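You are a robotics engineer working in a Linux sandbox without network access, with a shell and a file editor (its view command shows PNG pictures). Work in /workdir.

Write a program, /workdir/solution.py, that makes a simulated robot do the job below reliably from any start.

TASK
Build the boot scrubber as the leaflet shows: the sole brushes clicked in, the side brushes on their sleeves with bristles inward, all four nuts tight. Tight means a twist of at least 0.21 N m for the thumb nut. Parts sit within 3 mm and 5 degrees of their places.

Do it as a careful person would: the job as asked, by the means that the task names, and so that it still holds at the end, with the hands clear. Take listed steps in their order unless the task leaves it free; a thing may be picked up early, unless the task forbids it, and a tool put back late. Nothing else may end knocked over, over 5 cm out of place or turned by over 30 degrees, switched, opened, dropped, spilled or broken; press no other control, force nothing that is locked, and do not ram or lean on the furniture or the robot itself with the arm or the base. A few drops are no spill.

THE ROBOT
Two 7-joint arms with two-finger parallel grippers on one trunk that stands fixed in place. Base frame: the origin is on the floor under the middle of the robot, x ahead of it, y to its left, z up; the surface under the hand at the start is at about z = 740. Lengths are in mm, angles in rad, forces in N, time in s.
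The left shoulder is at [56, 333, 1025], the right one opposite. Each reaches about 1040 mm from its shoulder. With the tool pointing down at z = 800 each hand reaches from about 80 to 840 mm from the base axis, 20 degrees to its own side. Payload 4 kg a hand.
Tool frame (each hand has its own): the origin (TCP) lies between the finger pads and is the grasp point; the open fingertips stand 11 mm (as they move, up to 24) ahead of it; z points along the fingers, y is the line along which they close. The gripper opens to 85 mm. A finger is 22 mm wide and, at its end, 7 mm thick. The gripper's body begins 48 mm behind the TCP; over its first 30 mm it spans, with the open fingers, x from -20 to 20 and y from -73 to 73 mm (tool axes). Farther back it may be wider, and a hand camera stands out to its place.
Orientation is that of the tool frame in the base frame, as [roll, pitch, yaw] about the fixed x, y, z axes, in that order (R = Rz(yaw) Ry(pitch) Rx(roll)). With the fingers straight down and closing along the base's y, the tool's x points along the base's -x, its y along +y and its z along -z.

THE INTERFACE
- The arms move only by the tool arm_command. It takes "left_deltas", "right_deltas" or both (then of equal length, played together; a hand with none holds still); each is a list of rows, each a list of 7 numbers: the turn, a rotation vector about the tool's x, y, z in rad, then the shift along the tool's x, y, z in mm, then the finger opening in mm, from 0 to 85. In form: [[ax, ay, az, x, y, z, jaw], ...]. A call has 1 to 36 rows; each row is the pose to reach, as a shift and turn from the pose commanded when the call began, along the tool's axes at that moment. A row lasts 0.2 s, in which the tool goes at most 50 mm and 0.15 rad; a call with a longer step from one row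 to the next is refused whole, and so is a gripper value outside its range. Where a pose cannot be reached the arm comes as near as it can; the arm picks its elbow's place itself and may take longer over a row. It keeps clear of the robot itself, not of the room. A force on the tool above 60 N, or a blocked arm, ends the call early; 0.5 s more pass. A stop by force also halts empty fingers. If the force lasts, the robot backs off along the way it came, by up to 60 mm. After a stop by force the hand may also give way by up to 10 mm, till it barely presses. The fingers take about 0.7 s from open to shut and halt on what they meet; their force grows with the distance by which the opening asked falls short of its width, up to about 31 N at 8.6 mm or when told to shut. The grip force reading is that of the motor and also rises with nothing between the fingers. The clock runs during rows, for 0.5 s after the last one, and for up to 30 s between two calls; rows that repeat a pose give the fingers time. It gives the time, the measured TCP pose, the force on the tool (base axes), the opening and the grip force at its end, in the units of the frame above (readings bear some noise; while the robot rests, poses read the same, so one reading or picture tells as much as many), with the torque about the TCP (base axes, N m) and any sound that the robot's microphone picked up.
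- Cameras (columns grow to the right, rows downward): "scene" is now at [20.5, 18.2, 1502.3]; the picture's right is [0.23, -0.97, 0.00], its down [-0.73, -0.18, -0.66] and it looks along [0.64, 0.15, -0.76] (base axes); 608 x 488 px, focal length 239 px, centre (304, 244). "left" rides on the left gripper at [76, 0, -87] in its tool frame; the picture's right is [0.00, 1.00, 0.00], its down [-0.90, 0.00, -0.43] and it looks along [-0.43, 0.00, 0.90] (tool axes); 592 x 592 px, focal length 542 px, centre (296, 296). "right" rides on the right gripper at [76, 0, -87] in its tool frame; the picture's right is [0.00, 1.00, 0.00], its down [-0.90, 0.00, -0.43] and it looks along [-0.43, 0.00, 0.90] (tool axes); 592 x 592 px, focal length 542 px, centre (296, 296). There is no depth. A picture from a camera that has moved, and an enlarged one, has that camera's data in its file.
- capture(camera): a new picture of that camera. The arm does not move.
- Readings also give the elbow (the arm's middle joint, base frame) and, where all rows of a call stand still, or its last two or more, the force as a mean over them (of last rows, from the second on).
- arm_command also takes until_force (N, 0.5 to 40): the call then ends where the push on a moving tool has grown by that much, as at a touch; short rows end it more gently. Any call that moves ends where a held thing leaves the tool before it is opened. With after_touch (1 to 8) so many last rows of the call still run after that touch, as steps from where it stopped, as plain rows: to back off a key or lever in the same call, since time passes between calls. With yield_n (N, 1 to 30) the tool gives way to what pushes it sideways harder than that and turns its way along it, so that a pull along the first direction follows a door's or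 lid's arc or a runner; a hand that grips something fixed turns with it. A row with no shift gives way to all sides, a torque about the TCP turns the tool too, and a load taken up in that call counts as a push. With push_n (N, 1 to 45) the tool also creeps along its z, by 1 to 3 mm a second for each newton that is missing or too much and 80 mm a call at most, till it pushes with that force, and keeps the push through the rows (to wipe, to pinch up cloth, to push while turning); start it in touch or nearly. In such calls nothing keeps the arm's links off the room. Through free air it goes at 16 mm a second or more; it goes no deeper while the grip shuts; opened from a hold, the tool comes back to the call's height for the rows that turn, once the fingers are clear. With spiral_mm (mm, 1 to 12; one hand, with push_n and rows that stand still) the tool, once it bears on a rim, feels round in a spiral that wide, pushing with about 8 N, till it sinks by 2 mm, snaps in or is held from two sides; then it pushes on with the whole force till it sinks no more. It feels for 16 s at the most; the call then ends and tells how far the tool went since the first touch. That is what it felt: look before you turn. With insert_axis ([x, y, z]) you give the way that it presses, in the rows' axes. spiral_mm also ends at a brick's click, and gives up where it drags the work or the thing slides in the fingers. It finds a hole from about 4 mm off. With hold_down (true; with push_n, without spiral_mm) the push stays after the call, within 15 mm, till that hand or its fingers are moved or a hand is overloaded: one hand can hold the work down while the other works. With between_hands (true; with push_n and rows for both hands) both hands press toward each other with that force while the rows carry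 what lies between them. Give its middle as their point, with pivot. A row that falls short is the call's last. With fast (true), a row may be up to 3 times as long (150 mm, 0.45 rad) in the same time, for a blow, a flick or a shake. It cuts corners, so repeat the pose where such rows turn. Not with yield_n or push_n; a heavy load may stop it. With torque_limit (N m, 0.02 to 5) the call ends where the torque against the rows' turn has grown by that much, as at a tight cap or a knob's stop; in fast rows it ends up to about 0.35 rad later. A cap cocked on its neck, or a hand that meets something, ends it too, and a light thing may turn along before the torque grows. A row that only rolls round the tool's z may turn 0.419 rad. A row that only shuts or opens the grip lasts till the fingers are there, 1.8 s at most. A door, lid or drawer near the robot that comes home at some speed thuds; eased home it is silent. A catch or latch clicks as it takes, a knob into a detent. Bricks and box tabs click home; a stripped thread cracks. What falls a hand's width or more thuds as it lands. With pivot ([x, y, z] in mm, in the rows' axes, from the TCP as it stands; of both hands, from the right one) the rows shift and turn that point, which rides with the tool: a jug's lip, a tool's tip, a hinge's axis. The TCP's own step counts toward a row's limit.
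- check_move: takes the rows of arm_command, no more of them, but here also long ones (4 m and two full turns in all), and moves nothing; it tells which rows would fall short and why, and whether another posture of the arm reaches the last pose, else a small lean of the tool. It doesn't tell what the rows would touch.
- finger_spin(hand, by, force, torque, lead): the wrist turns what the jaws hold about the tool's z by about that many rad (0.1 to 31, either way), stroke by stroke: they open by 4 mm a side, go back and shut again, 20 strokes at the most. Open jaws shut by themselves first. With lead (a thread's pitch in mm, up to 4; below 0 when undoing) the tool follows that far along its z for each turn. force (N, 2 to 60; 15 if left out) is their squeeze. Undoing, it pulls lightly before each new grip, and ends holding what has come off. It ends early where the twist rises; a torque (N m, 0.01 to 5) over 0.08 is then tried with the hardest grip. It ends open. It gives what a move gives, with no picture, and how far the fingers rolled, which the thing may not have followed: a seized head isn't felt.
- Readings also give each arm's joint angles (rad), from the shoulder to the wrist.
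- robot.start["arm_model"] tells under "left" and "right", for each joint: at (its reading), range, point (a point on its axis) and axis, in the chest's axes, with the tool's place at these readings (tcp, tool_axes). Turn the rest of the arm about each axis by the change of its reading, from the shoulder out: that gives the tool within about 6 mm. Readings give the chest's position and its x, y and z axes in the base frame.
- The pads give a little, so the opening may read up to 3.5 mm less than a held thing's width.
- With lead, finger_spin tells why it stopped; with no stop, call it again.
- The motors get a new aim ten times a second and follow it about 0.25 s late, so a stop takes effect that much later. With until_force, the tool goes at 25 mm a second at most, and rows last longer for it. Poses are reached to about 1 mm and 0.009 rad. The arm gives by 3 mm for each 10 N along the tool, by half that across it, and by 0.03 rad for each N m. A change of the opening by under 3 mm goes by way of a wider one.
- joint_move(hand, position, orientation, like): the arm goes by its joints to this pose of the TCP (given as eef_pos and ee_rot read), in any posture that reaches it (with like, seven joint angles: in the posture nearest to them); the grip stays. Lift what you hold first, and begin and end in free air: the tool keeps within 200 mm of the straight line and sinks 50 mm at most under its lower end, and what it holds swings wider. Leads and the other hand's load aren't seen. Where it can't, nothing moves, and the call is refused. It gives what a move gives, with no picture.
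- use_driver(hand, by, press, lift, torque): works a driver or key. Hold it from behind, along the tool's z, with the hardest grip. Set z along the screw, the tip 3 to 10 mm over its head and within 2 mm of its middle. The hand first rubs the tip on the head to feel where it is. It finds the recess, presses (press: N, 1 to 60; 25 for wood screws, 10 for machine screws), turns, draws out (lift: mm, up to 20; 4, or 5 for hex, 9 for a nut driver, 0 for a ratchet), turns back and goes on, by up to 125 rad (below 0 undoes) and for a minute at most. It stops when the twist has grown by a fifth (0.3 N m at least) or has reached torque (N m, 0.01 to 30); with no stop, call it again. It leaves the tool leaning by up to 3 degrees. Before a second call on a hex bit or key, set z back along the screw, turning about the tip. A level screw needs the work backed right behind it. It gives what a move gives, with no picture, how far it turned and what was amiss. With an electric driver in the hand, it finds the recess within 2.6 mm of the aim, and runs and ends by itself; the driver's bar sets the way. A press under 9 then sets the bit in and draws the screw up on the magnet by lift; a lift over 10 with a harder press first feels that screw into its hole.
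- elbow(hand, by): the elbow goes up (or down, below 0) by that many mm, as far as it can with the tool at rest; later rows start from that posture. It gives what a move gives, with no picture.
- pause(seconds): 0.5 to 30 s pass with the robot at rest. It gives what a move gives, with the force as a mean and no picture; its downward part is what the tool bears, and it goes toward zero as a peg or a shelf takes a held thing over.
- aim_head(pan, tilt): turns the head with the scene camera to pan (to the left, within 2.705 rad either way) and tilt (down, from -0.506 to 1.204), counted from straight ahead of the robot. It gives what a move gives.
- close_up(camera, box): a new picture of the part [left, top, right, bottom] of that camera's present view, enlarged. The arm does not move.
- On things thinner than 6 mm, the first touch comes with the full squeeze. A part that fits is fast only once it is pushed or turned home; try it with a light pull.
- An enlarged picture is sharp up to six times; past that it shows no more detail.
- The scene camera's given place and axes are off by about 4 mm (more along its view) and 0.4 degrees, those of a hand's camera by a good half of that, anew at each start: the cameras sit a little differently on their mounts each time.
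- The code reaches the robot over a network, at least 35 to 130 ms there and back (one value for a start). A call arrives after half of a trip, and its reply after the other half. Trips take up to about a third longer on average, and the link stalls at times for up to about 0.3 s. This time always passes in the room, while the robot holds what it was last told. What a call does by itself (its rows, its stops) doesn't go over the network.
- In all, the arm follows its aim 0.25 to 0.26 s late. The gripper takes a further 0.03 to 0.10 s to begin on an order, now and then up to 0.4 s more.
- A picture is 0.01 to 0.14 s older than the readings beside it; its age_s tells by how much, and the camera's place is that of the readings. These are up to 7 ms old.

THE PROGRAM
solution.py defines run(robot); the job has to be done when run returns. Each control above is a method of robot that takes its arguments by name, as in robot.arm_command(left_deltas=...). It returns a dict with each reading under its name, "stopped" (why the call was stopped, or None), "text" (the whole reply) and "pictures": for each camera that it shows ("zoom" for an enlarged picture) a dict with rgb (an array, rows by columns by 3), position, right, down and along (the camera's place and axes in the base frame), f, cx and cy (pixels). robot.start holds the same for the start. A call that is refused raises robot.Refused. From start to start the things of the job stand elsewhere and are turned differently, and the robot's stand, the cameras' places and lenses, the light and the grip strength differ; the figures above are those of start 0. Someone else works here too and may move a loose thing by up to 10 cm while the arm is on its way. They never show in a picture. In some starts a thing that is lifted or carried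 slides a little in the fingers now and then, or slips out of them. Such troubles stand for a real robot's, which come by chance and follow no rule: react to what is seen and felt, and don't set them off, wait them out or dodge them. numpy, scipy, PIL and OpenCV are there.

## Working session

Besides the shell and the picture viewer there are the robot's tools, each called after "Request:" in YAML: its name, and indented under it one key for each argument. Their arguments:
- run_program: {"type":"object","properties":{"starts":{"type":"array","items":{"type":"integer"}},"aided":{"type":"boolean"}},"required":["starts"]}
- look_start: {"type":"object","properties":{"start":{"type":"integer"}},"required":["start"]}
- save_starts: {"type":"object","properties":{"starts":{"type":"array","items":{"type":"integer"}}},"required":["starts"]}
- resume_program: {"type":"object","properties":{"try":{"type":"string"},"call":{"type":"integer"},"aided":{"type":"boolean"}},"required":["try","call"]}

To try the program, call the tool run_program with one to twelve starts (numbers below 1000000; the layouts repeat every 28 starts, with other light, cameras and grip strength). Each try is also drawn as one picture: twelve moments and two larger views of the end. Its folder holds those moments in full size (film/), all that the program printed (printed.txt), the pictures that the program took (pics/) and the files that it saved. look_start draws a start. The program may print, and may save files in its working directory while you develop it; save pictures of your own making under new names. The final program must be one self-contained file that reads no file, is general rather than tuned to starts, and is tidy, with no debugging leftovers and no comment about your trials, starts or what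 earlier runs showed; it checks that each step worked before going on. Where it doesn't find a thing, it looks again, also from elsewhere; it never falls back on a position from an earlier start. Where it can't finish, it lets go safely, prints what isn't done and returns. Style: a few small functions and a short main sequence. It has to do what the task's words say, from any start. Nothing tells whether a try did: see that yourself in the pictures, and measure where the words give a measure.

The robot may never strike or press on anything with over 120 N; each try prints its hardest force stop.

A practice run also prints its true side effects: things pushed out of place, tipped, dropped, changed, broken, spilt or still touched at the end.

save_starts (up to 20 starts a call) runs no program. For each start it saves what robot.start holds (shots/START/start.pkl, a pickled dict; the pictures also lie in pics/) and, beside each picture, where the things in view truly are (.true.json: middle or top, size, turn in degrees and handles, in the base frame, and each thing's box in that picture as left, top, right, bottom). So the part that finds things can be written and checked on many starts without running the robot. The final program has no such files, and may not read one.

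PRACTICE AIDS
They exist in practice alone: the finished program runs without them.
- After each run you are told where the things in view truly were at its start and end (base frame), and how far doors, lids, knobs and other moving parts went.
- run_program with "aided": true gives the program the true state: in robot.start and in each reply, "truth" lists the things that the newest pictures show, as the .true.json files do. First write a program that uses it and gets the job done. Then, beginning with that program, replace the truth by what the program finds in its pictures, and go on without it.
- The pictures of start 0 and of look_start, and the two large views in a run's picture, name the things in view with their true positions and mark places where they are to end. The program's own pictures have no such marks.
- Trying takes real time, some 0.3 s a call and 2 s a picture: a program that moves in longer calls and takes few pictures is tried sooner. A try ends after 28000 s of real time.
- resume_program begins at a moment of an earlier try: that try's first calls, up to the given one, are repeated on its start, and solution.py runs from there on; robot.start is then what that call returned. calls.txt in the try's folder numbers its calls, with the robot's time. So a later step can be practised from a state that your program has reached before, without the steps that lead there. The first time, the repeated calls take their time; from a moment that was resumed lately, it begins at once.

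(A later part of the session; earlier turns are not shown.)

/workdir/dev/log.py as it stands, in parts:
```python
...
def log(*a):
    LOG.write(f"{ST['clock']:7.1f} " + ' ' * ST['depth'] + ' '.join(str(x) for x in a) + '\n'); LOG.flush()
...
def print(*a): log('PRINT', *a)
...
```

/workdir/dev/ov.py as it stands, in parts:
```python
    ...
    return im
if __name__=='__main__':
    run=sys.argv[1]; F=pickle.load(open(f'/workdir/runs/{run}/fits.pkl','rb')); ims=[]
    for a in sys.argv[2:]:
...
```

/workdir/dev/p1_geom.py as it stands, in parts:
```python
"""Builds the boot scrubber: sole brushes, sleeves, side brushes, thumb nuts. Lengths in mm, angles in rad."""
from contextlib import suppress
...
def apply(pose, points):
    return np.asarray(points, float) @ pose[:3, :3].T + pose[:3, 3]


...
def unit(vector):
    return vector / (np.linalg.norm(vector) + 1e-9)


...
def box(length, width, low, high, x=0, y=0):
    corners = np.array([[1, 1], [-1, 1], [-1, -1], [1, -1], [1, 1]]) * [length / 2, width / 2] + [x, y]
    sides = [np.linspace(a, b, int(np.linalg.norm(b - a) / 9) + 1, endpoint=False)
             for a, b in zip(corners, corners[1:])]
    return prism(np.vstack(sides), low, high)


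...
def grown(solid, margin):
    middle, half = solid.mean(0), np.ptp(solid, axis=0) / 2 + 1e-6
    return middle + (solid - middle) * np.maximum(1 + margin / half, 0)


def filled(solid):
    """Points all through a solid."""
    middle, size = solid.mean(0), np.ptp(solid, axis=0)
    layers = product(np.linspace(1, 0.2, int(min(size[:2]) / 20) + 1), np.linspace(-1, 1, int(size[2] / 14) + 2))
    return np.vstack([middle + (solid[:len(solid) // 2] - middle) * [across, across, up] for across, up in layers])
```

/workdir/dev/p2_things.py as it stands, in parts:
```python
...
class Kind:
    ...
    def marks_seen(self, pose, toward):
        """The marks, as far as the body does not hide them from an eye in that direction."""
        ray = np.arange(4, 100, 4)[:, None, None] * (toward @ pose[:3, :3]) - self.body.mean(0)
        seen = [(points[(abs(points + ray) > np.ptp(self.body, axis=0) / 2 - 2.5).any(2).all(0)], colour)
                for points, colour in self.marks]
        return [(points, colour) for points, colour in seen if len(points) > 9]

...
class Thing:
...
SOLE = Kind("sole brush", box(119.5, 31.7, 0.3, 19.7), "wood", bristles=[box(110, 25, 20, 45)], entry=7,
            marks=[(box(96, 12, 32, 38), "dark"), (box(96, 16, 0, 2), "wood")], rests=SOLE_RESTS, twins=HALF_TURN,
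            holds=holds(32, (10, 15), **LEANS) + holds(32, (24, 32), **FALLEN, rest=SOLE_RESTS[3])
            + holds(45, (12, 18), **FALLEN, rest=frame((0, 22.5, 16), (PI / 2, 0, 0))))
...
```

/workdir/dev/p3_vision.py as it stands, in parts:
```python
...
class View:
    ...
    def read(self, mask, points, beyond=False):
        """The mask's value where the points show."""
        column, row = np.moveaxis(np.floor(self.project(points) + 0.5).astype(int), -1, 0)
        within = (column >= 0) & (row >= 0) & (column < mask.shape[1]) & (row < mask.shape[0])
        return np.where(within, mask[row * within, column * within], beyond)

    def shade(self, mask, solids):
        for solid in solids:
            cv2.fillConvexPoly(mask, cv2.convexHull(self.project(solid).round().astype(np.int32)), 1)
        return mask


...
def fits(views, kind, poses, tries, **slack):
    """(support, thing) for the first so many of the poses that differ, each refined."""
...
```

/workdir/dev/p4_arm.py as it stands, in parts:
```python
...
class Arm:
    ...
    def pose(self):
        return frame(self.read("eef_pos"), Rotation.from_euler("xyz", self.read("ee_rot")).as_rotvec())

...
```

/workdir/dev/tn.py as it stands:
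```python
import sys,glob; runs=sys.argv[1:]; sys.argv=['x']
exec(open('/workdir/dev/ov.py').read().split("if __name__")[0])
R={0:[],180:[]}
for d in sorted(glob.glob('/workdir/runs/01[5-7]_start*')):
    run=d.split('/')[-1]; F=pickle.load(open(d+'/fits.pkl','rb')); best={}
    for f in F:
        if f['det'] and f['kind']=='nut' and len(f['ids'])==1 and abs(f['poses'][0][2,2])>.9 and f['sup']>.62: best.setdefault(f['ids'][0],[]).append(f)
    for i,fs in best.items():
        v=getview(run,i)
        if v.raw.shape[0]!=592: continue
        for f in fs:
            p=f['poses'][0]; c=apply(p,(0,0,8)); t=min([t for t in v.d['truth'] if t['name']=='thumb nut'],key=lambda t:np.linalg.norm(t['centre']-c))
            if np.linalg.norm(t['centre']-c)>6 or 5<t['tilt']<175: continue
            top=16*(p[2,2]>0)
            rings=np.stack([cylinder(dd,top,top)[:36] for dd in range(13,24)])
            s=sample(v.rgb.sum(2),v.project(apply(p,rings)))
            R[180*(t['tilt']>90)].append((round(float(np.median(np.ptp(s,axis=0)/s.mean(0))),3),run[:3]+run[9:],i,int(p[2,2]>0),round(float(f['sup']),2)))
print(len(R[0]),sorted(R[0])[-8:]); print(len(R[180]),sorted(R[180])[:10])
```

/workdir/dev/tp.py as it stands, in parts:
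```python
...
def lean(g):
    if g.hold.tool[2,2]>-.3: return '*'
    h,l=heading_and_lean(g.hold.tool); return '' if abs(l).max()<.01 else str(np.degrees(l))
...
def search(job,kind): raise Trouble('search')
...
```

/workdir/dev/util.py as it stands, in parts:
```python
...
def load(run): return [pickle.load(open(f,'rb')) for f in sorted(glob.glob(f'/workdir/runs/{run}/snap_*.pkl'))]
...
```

```bash
cd /workdir && python - <<'E'
import glob,re
for d in sorted(glob.glob('runs/01[5-7]_start*')):
    L=open(d+'/log.txt').read().split('\n'); n=sum('> insert' in l or '> set_down' in l for l in L); out=[]
    for i,l in enumerate(L):
        if 'TROUBLE' in l and ('slipped' in l or 'shifted' in l):
            ph=next(re.search(r'> (\w+)',x).group(1) for x in L[i::-1] if re.search(r'> (take|insert|set_down|survey)',x))
            tk=next(x for x in L[i::-1] if '> take' in x); lean=re.search(r'hold .*\] (.*)>',tk).group(1)
            out.append(f"{l.split('TROUBLE a ')[1][:4]}{'~' if 'shifted' in l else ''}/{ph}/{lean.replace('h-0.0 ','').replace('l[0. 0.]','').replace(' ','')}")
    print(d[5:],n,*out)
E
sed -i "s/t=min(\[t for t in v.d\['truth'\] if t\['name'\]=='thumb nut'\],key=lambda t:np.linalg.norm(t\['centre'\]-c))/t=min([t for t in v.d['truth'] if t['name']=='thumb nut'],key=lambda t:np.linalg.norm(t['centre']-c),default=dict(centre=c+99))/" dev/tn.py; python dev/tn.py
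```

```text
015_start0 23 slee/take/ slee/take/
015_start1 20
015_start18 19 sole/take/ sole/set_down/l[-16.0.] sole/set_down/l[-16.0.] side/take/h180.0
015_start26 1
015_start4 0
015_start9 2
016_start1 18
016_start18 2 sole/take/l[-16.0.] sole/take/l[-16.0.]
016_start19 19
016_start26 8 sole/insert/ sole/set_down/y-0.00t90 sole/set_down/y-0.00t90
016_start4 8 sole/take/ sole/take/ sole/take/ sole/take/ sole/take/
016_start9 19 nut ~/insert/ nut ~/insert/ nut ~/insert/ nut ~/insert/ nut ~/insert/ nut ~/insert/ nut ~/insert/ nut ~/insert/ nut ~/insert/ nut ~/insert/
017_start10 5 sole/take/l[16.0.]
017_start15 24
017_start18 20 sole/insert/ side/take/h180.0 nut /insert/
017_start21 31 sole/take/l[0.48.] sole/take/y0.00t24 nut /take/l[0.36.]
017_start26 30 sole/take/ sole/set_down/y116.57t90 slee/set_down/ slee/insert/ nut /take/l[0.24.]
017_start3 33 nut /set_down/y-180.00t36
017_start4 9 sole/take/
017_start7 20 sole/take/ nut /take/
165 [(0.029, '01619', 86, 1, 1.0), (0.029, '01619', 86, 1, 1.0), (0.029, '01721', 157, 0, 0.69), (0.03, '0161', 75, 0, 0.69), (0.03, '01721', 153, 0, 0.63), (0.03, '01721', 153, 1, 1.0), (0.03, '01721', 157, 1, 0.99), (0.031, '0161', 75, 1, 1.0)]
46 [(0.206, '0173', 102, 0, 0.89), (0.211, '0173', 96, 0, 0.96), (0.212, '0173', 96, 0, 0.96), (0.225, '0173', 81, 0, 0.92), (0.226, '0177', 122, 0, 0.98), (0.231, '0177', 122, 0, 0.95), (0.234, '01726', 165, 0, 0.96), (0.235, '01726', 154, 0, 1.0), (0.237, '0177', 121, 0, 0.94), (0.243, '0173', 146, 0, 0.88)]
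```

```bash
cd /workdir && cat > dev/tb.py <<'E'
import sys,glob; sys.argv=['x']
exec(open('/workdir/dev/ov.py').read().split("if __name__")[0])
from functools import lru_cache
gv=lru_cache(12)(getview)
designs=[box(96,12,32,38), filled(grown(SOLE.bristles[0],-3)), filled(box(96,16,24,40)), np.vstack([box(96,w,24,36) for w in (4,18)])]
rows=[]
for d in sorted(glob.glob('/workdir/runs/01[5-7]_start*')):
    run=d.split('/')[-1]; F=pickle.load(open(d+'/fits.pkl','rb'))
    if run=='017_start4': continue
    for f in F:
        if not(f['det'] and f['kind']=='sole brush' and f['sup']>.62): continue
        vs=[gv(run,i) for i in f['ids']]; p=f['poses'][0]; c=apply(p,(0,0,22.5))
        for v,cam in zip(vs,f['cams']): v.pose=cam
        T=[t for t in vs[0].d['truth'] or [] if t['name']=='sole brush']
        if not T: continue
        t=min(T,key=lambda t:np.linalg.norm(t['centre']-c)); e=np.linalg.norm(t['centre']-c); scene=vs[0].raw.shape[0]!=592
        ok=e<(9 if scene else 5) and abs(np.degrees(np.arccos(np.clip(p[2,2],-1,1)))-t['tilt'])<14
        sh=[]
        for m in designs:
            k=replace(SOLE,marks=[(m,'dark')]); hit=[]
            for v in vs:
                for pts,col in k.marks_seen(p,unit(v.pose[:3,3]-c)):
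                    pts=apply(p,pts); hit+=list(v.read(v.colours[col],pts)[v.read(v.hidden,pts,1)==0])
            sh.append(np.mean(hit) if len(hit)>5 else np.nan)
        rows.append(('scene' if scene else 'hand' if len(vs)==1 else 'stray',bool(ok),f['sup'],sh,run,f['ids'][0],t['tilt'],round(e),round(np.degrees(np.arccos(np.clip(p[2,2],-1,1))))))
pickle.dump(rows,open('/tmp/rows.pkl','wb'))
for w in ('scene','hand','stray'):
    for ok in (True,False):
        a=np.array([r[3] for r in rows if r[0]==w and r[1]==ok and (ok or r[2]>.78)]); print(w,ok,len(a),'nan',np.isnan(a).sum(0))
        print(np.nanpercentile(a,[0,2,10,50] if ok else [50,75,90,100],axis=0))
E
python dev/tb.py
```

```text
scene True 234 nan [1 0 0 0]
[[0.43 0.27 0.17 0.27]
 [0.64 0.49 0.62 0.49]
 [0.98 0.73 0.92 0.96]
 [1.   0.81 0.97 0.99]]
scene False 317 nan [8 0 8 2]
[[0.77 0.65 0.74 0.83]
 [0.95 0.75 0.92 0.98]
 [1.   0.82 1.   1.  ]
 [1.   1.   1.   1.  ]]
hand True 258 nan [4 4 4 4]
[[0.65 0.5  0.48 0.41]
 [0.66 0.52 0.51 0.41]
 [0.92 0.89 0.94 0.94]
 [1.   0.97 1.   1.  ]]
hand False 116 nan [83 82 83 83]
[[0.44 0.4  0.31 0.22]
 [0.98 0.77 0.91 0.95]
 [1.   0.86 1.   1.  ]
 [1.   0.96 1.   1.  ]]
stray True 90 nan [0 0 0 0]
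[[0.78 0.56 0.61 0.56]
 [0.78 0.56 0.64 0.57]
 [0.8  0.58 0.66 0.6 ]
 [0.98 0.79 0.96 0.95]]
stray False 167 nan [63  0  5  2]
[[0.   0.07 0.   0.  ]
 [0.39 0.36 0.22 0.29]
 [0.89 0.67 0.53 0.5 ]
 [1.   0.85 1.   1.  ]]
```

```bash
cd /workdir && cat > dev/tb.py <<'E'
import sys,glob; sys.argv=['x']
exec(open('/workdir/dev/ov.py').read().split("if __name__")[0])
from functools import lru_cache
gv=lru_cache(12)(getview)
def likeness(view, thing, m=10):
    body, bristles = (view.shade(np.zeros_like(view.hidden), [solid]) > 0 for solid in thing.solids)
    if apply(np.linalg.inv(thing.pose), view.pose[:3, 3])[2] < 20: bristles &= ~body
    around = view.shade(np.zeros_like(view.hidden), [apply(thing.pose, box(120+m,32+2*m,-m,45+m))]) > view.hidden
    dark, wood = view.colours['dark'][around], view.colours['wood'][around]
    body, bristles = body[around], bristles[around]
    return np.where(bristles, dark, body & wood & ~dark).sum(), (body | bristles | dark | wood).sum()
G={}
for d in sorted(glob.glob('/workdir/runs/01[5-7]_start*')):
    run=d.split('/')[-1]; F=pickle.load(open(d+'/fits.pkl','rb'))
    for f in F:
        if not(f['det'] and f['kind']=='sole brush' and f['sup']>.62): continue
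        if run=='017_start4' and f['ids'][0]>72: break
        vs=[gv(run,i) for i in f['ids']]; p=f['poses'][0]; c=apply(p,(0,0,22.5))
        for v,cam in zip(vs,f['cams']): v.pose=cam
        T=[t for t in vs[0].d['truth'] or [] if t['name']=='sole brush']
        if not T: continue
        t=min(T,key=lambda t:np.linalg.norm(t['centre']-c)); e=np.linalg.norm(t['centre']-c); scene=vs[0].raw.shape[0]!=592
        tilt=np.degrees(np.arccos(np.clip(p[2,2],-1,1))); ok=e<(9 if scene else 5) and abs(tilt-t['tilt'])<14
        L=[np.sum([likeness(v,Thing(SOLE,p),m) for v in vs],axis=0) for m in (6,14)]
        G.setdefault(('scene' if scene else 'hand' if len(vs)==1 else 'stray',run,f['ids'][0],tuple(t['centre']) if e<60 else None,t['tilt']),[]).append((bool(ok),float(f['sup']),*[float(a/max(b,1)) for a,b in L],round(tilt),round(e)))
pickle.dump(G,open('/tmp/G.pkl','wb'))
E
python dev/tb.py; cat > /tmp/g.py <<'E'
import pickle,numpy as np
G=pickle.load(open('/tmp/G.pkl','rb'))
for w in ('scene','hand','stray'):
  for name,sc in dict(old=lambda r:r[1]-(.12*(r[4]>5) if w!='stray' else 0),a=lambda r:r[1]+r[2],b=lambda r:r[1]+r[3],c=lambda r:r[1]+2*r[2]).items():
    K=[k for k in G if k[0]==w and any(r[0] for r in G[k])]
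    m=sorted((round(max(sc(r) for r in G[k] if r[0])-max([sc(r) for r in G[k] if not r[0]],default=-9),2),k[1][2:3]+k[1][9:],k[2]) for k in K)
    print(w,name,len(K),m[:7])
  for ok in (True,False): print('  ',ok,np.percentile([r[2] for k in G if k[0]==w for r in G[k] if r[0]==ok],[0,2,10,50,90,98,100]).round(2))
  print('  none right:',[(k[1][2:3]+k[1][9:],k[2],k[4],*np.round(max(G[k],key=lambda r:r[1]+r[2])[1:],2).tolist()) for k in G if k[0]==w and not any(r[0] for r in G[k])][:22])
E
python /tmp/g.py
```

```text
scene old 247 [(-0.11, '721', 77), (-0.08, '710', 32), (-0.08, '710', 59), (-0.08, '726', 22), (-0.04, '721', 26), (-0.04, '721', 33), (0.07, '721', 67)]
scene a 247 [(0.2, '710', 16), (0.2, '726', 70), (0.21, '526', 36), (0.21, '710', 2), (0.21, '710', 32), (0.22, '710', 22), (0.25, '619', 21)]
scene b 247 [(0.2, '710', 16), (0.2, '726', 70), (0.21, '526', 36), (0.21, '710', 2), (0.21, '710', 32), (0.22, '710', 22), (0.25, '619', 21)]
scene c 247 [(0.37, '710', 16), (0.38, '710', 2), (0.38, '710', 32), (0.4, '710', 22), (0.41, '726', 70), (0.45, '626', 35), (0.46, '526', 36)]
   True [0.58 0.67 0.69 0.71 0.77 0.82 0.87]
   False [0.16 0.26 0.31 0.48 0.64 0.74 0.77]
  none right: [('50', 2, 0, 1.0, 0.77, 0.73, 0.0, 9.0), ('50', 2, 0, 0.77, 0.56, 0.45, 180.0, 70.0), ('50', 16, 0, 0.8, 0.56, 0.45, 180.0, 63.0), ('50', 29, 0, 0.8, 0.56, 0.49, 180.0, 178.0), ('50', 34, 0, 0.9, 0.6, 0.53, 180.0, 108.0), ('51', 2, 0, 0.65, 0.61, 0.51, 180.0, 112.0), ('51', 16, 0, 0.69, 0.6, 0.5, 180.0, 110.0), ('51', 31, 0, 0.69, 0.6, 0.5, 180.0, 202.0), ('518', 2, 0, 0.67, 0.63, 0.52, 180.0, 209.0), ('518', 26, 0, 0.7, 0.63, 0.52, 180.0, 383.0), ('526', 2, 0, 0.74, 0.64, 0.55, 180.0, 141.0), ('526', 16, 0, 0.79, 0.58, 0.46, 180.0, 180.0), ('526', 21, 0, 0.79, 0.58, 0.47, 180.0,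 181.0), ('526', 26, 0, 0.79, 0.58, 0.47, 180.0, 181.0), ('526', 31, 0, 0.73, 0.64, 0.55, 180.0, 141.0), ('526', 36, 0, 0.73, 0.65, 0.55, 180.0, 141.0), ('526', 41, 0, 0.79, 0.58, 0.47, 180.0, 182.0), ('526', 46, 0, 0.73, 0.64, 0.55, 180.0, 142.0), ('526', 51, 0, 0.83, 0.58, 0.47, 180.0, 182.0), ('526', 56, 0, 0.79, 0.58, 0.47, 180.0, 182.0), ('526', 65, 0, 0.79, 0.58, 0.47, 180.0, 181.0), ('526', 74, 0, 0.79, 0.58, 0.47, 180.0, 182.0)]
hand old 139 [(-0.09, '64', 61), (-0.01, '710', 103), (-0.01, '710', 104), (0.0, '710', 114), (-0.0, '726', 77), (0.01, '710', 267), (0.02, '710', 304)]
hand a 139 [(0.07, '726', 26), (0.12, '64', 62), (0.18, '721', 56), (0.23, '626', 57), (0.3, '715', 39), (0.31, '77', 29), (0.39, '526', 44)]
hand b 139 [(0.07, '726', 26), (0.1, '64', 62), (0.19, '721', 56), (0.25, '626', 57), (0.26, '77', 29), (0.35, '715', 39), (0.39, '526', 44)]
hand c 139 [(0.09, '726', 26), (0.16, '64', 62), (0.27, '721', 56), (0.35, '626', 57), (0.45, '77', 29), (0.54, '715', 39), (0.66, '526', 44)]
   True [0.64 0.67 0.74 0.8  0.91 0.94 0.98]
   False [0.03 0.14 0.26 0.33 0.64 0.75 0.86]
  none right: [('50', 19, 0, 0.73, 0.62, 0.51, 0.0, 62.0), ('50', 23, 0, 0.71, 0.73, 0.6, 180.0, 67.0), ('50', 40, 0, 0.73, 0.37, 0.37, 180.0, 137.0), ('51', 23, 0, 0.83, 0.58, 0.53, 180.0, 119.0), ('518', 23, 0, 0.78, 0.65, 0.63, 0.0, 8.0), ('518', 29, 0, 0.84, 0.5, 0.48, 90.0, 20.0), ('59', 27, 0, 0.82, 0.74, 0.74, 0.0, 10.0), ('59', 36, 0, 0.83, 0.75, 0.74, 0.0, 10.0), ('59', 45, 0, 0.78, 0.75, 0.74, 0.0, 10.0), ('59', 54, 0, 0.71, 0.68, 0.66, 0.0, 14.0), ('59', 63, 0, 0.67, 0.68, 0.68, 0.0, 13.0), ('626', 63, 99, 0.79, 0.59, 0.54, 90.0, 65.0), ('64', 65, 99, 0.67, 0.51, 0.45, 0.0, 80.0), ('710', 97, 99, 0.63, 0.51, 0.43, 0.0, 81.0), ('721', 39, 99, 0.69, 0.49, 0.43, 0.0, 80.0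), ('721', 58, 99, 0.65, 0.49, 0.39, 0.0, 78.0), ('726', 28, 99, 0.69, 0.53, 0.45, 0.0, 80.0), ('726', 87, 99, 0.65, 0.52, 0.44, 0.0, 80.0)]
stray old 38 [(-0.31, '710', 309), (-0.28, '710', 272), (-0.05, '710', 110), (0.06, '721', 70), (0.07, '54', 32), (0.1, '54', 40), (0.1, '54', 48)]
stray a 38 [(-0.18, '710', 309), (-0.13, '710', 272), (0.16, '710', 110), (0.22, '710', 412), (0.23, '618', 57), (0.24, '710', 51), (0.24, '710', 300)]
stray b 38 [(-0.11, '710', 309), (-0.06, '710', 272), (0.23, '618', 57), (0.23, '710', 110), (0.24, '710', 51), (0.24, '710', 300), (0.24, '710', 404)]
stray c 38 [(-0.05, '710', 309), (0.02, '710', 272), (0.28, '618', 57), (0.29, '710', 51), (0.29, '710', 300), (0.29, '710', 363), (0.29, '710', 404)]
   True [0.63 0.63 0.68 0.72 0.89 0.9  0.9 ]
   False [0.14 0.24 0.34 0.68 0.74 0.77 0.86]
  none right: [('526', 68, 0, 0.75, 0.66, 0.54, 172.0, 125.0), ('526', 77, 0, 0.67, 0.64, 0.53, 171.0, 125.0), ('618', 41, 97, 0.81, 0.85, 0.85, 114.0, 8.0), ('618', 49, 97, 0.89, 0.74, 0.65, 159.0, 13.0), ('626', 73, 99, 0.75, 0.66, 0.56, 156.0, 238.0), ('626', 82, 99, 0.93, 0.71, 0.56, 176.0, 254.0), ('626', 96, 99, 0.92, 0.74, 0.61, 174.0, 245.0), ('626', 110, 99, 0.93, 0.63, 0.53, 168.0, 246.0), ('626', 122, 99, 0.89, 0.61, 0.52, 163.0, 247.0), ('626', 138, 99, 0.92, 0.75, 0.61, 175.0, 244.0), ('64', 70, 99, 0.92, 0.71, 0.56, 173.0, 145.0), ('64', 86, 99, 0.86, 0.64, 0.54, 169.0, 153.0), ('64', 98, 99, 0.91, 0.66, 0.55, 172.0, 153.0), ('64', 110, 99, 0.92, 0.64, 0.54, 169.0, 153.0), ('64', 122, 99, 0.93, 0.66, 0.54, 172.0, 153.0), ('710', 25, 113, 0.86, 0.66, 0.6, 176.0, 13.0), ('710', 39, 113, 0.83, 0.72, 0.67, 179.0, 16.0), ('710', 62, 97, 1.0, 0.67, 0.59, 175.0, 17.0), ('710', 78, 113, 0.67, 0.74, 0.6, 172.0, 371.0), ('710', 82, 113, 0.86, 0.64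, 0.54, 166.0, 375.0), ('710', 86, 113, 0.76, 0.71, 0.66, 179.0, 15.0), ('710', 139, 113, 0.92, 0.75, 0.62, 175.0, 371.0)]
```

```bash
cd /workdir && cat > /tmp/g.py <<'E'
import pickle,numpy as np
G=pickle.load(open('/tmp/G.pkl','rb'))
for w in ('scene','hand','stray'):
  for name,sc in dict(a=lambda r:r[1]*(r[2]/.72)**2,b=lambda r:r[1]*(r[3]/.68)**2,c=lambda r:r[1]*(r[3]/.68),d=lambda r:r[1]*(r[3]/.68)**1.5).items():
    K=[k for k in G if k[0]==w and any(r[0] for r in G[k])]
    m=sorted((round(max(sc(r) for r in G[k] if r[0])-max([sc(r) for r in G[k] if not r[0]],default=-9),2)) for k in K)
    lo=sorted(round(max(sc(r) for r in G[k] if r[0]),2) for k in K)
    ph=sorted(round(max(sc(r) for r in G[k]),2) for k in G if k[0]==w and k[3] is None)[::-1]
    print(w,name,'margin',m[:4],'true',lo[:6],'phantom',ph[:3],np.mean(np.array(ph)>.62).round(2))
E
python /tmp/g.py
```

```text
scene a margin [0.44, 0.45, 0.46, 0.46] true [0.65, 0.66, 0.82, 0.85, 0.85, 0.86] phantom [0.95, 0.79, 0.67] 0.09
scene b margin [0.41, 0.43, 0.48, 0.48] true [0.45, 0.45, 0.68, 0.69, 0.7, 0.72] phantom [1.07, 0.89, 0.56] 0.05
scene c margin [0.27, 0.27, 0.28, 0.29] true [0.67, 0.67, 0.81, 0.83, 0.84, 0.85] phantom [0.96, 0.81, 0.71] 0.09
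scene d margin [0.38, 0.38, 0.39, 0.39] true [0.55, 0.55, 0.74, 0.76, 0.77, 0.78] phantom [1.01, 0.85, 0.63] 0.07
hand a margin [0.12, 0.2, 0.35, 0.37] true [0.8, 0.83, 0.85, 0.86, 0.92, 0.93] phantom [0.74, 0.55, 0.54] 0.09
hand b margin [0.14, 0.15, 0.31, 0.39] true [0.48, 0.63, 0.74, 0.78, 0.83, 0.92] phantom [0.56, 0.5, 0.5] 0.0
hand c margin [0.08, 0.11, 0.22, 0.28] true [0.69, 0.76, 0.8, 0.85, 0.86, 0.87] phantom [0.64, 0.63, 0.63] 0.27
hand d margin [0.11, 0.13, 0.3, 0.31] true [0.57, 0.71, 0.77, 0.8, 0.84, 0.91] phantom [0.6, 0.57, 0.56] 0.0
stray a margin [-0.08, 0.02, 0.32, 0.33] true [0.77, 0.78, 0.88, 0.9, 0.9, 0.91] phantom [1.0, 1.0, 1.0] 0.95
stray b margin [0.13, 0.22, 0.33, 0.33] true [0.74, 0.76, 0.81, 0.92, 0.92, 0.93] phantom [0.79, 0.76, 0.75] 0.44
stray c margin [-0.12, -0.06, 0.26, 0.26] true [0.85, 0.86, 0.87, 0.88, 0.89, 0.96] phantom [0.86, 0.83, 0.83] 0.9
stray d margin [-0.0, 0.07, 0.29, 0.3] true [0.79, 0.81, 0.85, 0.94, 0.94, 0.95] phantom [0.82, 0.79, 0.79] 0.79
```

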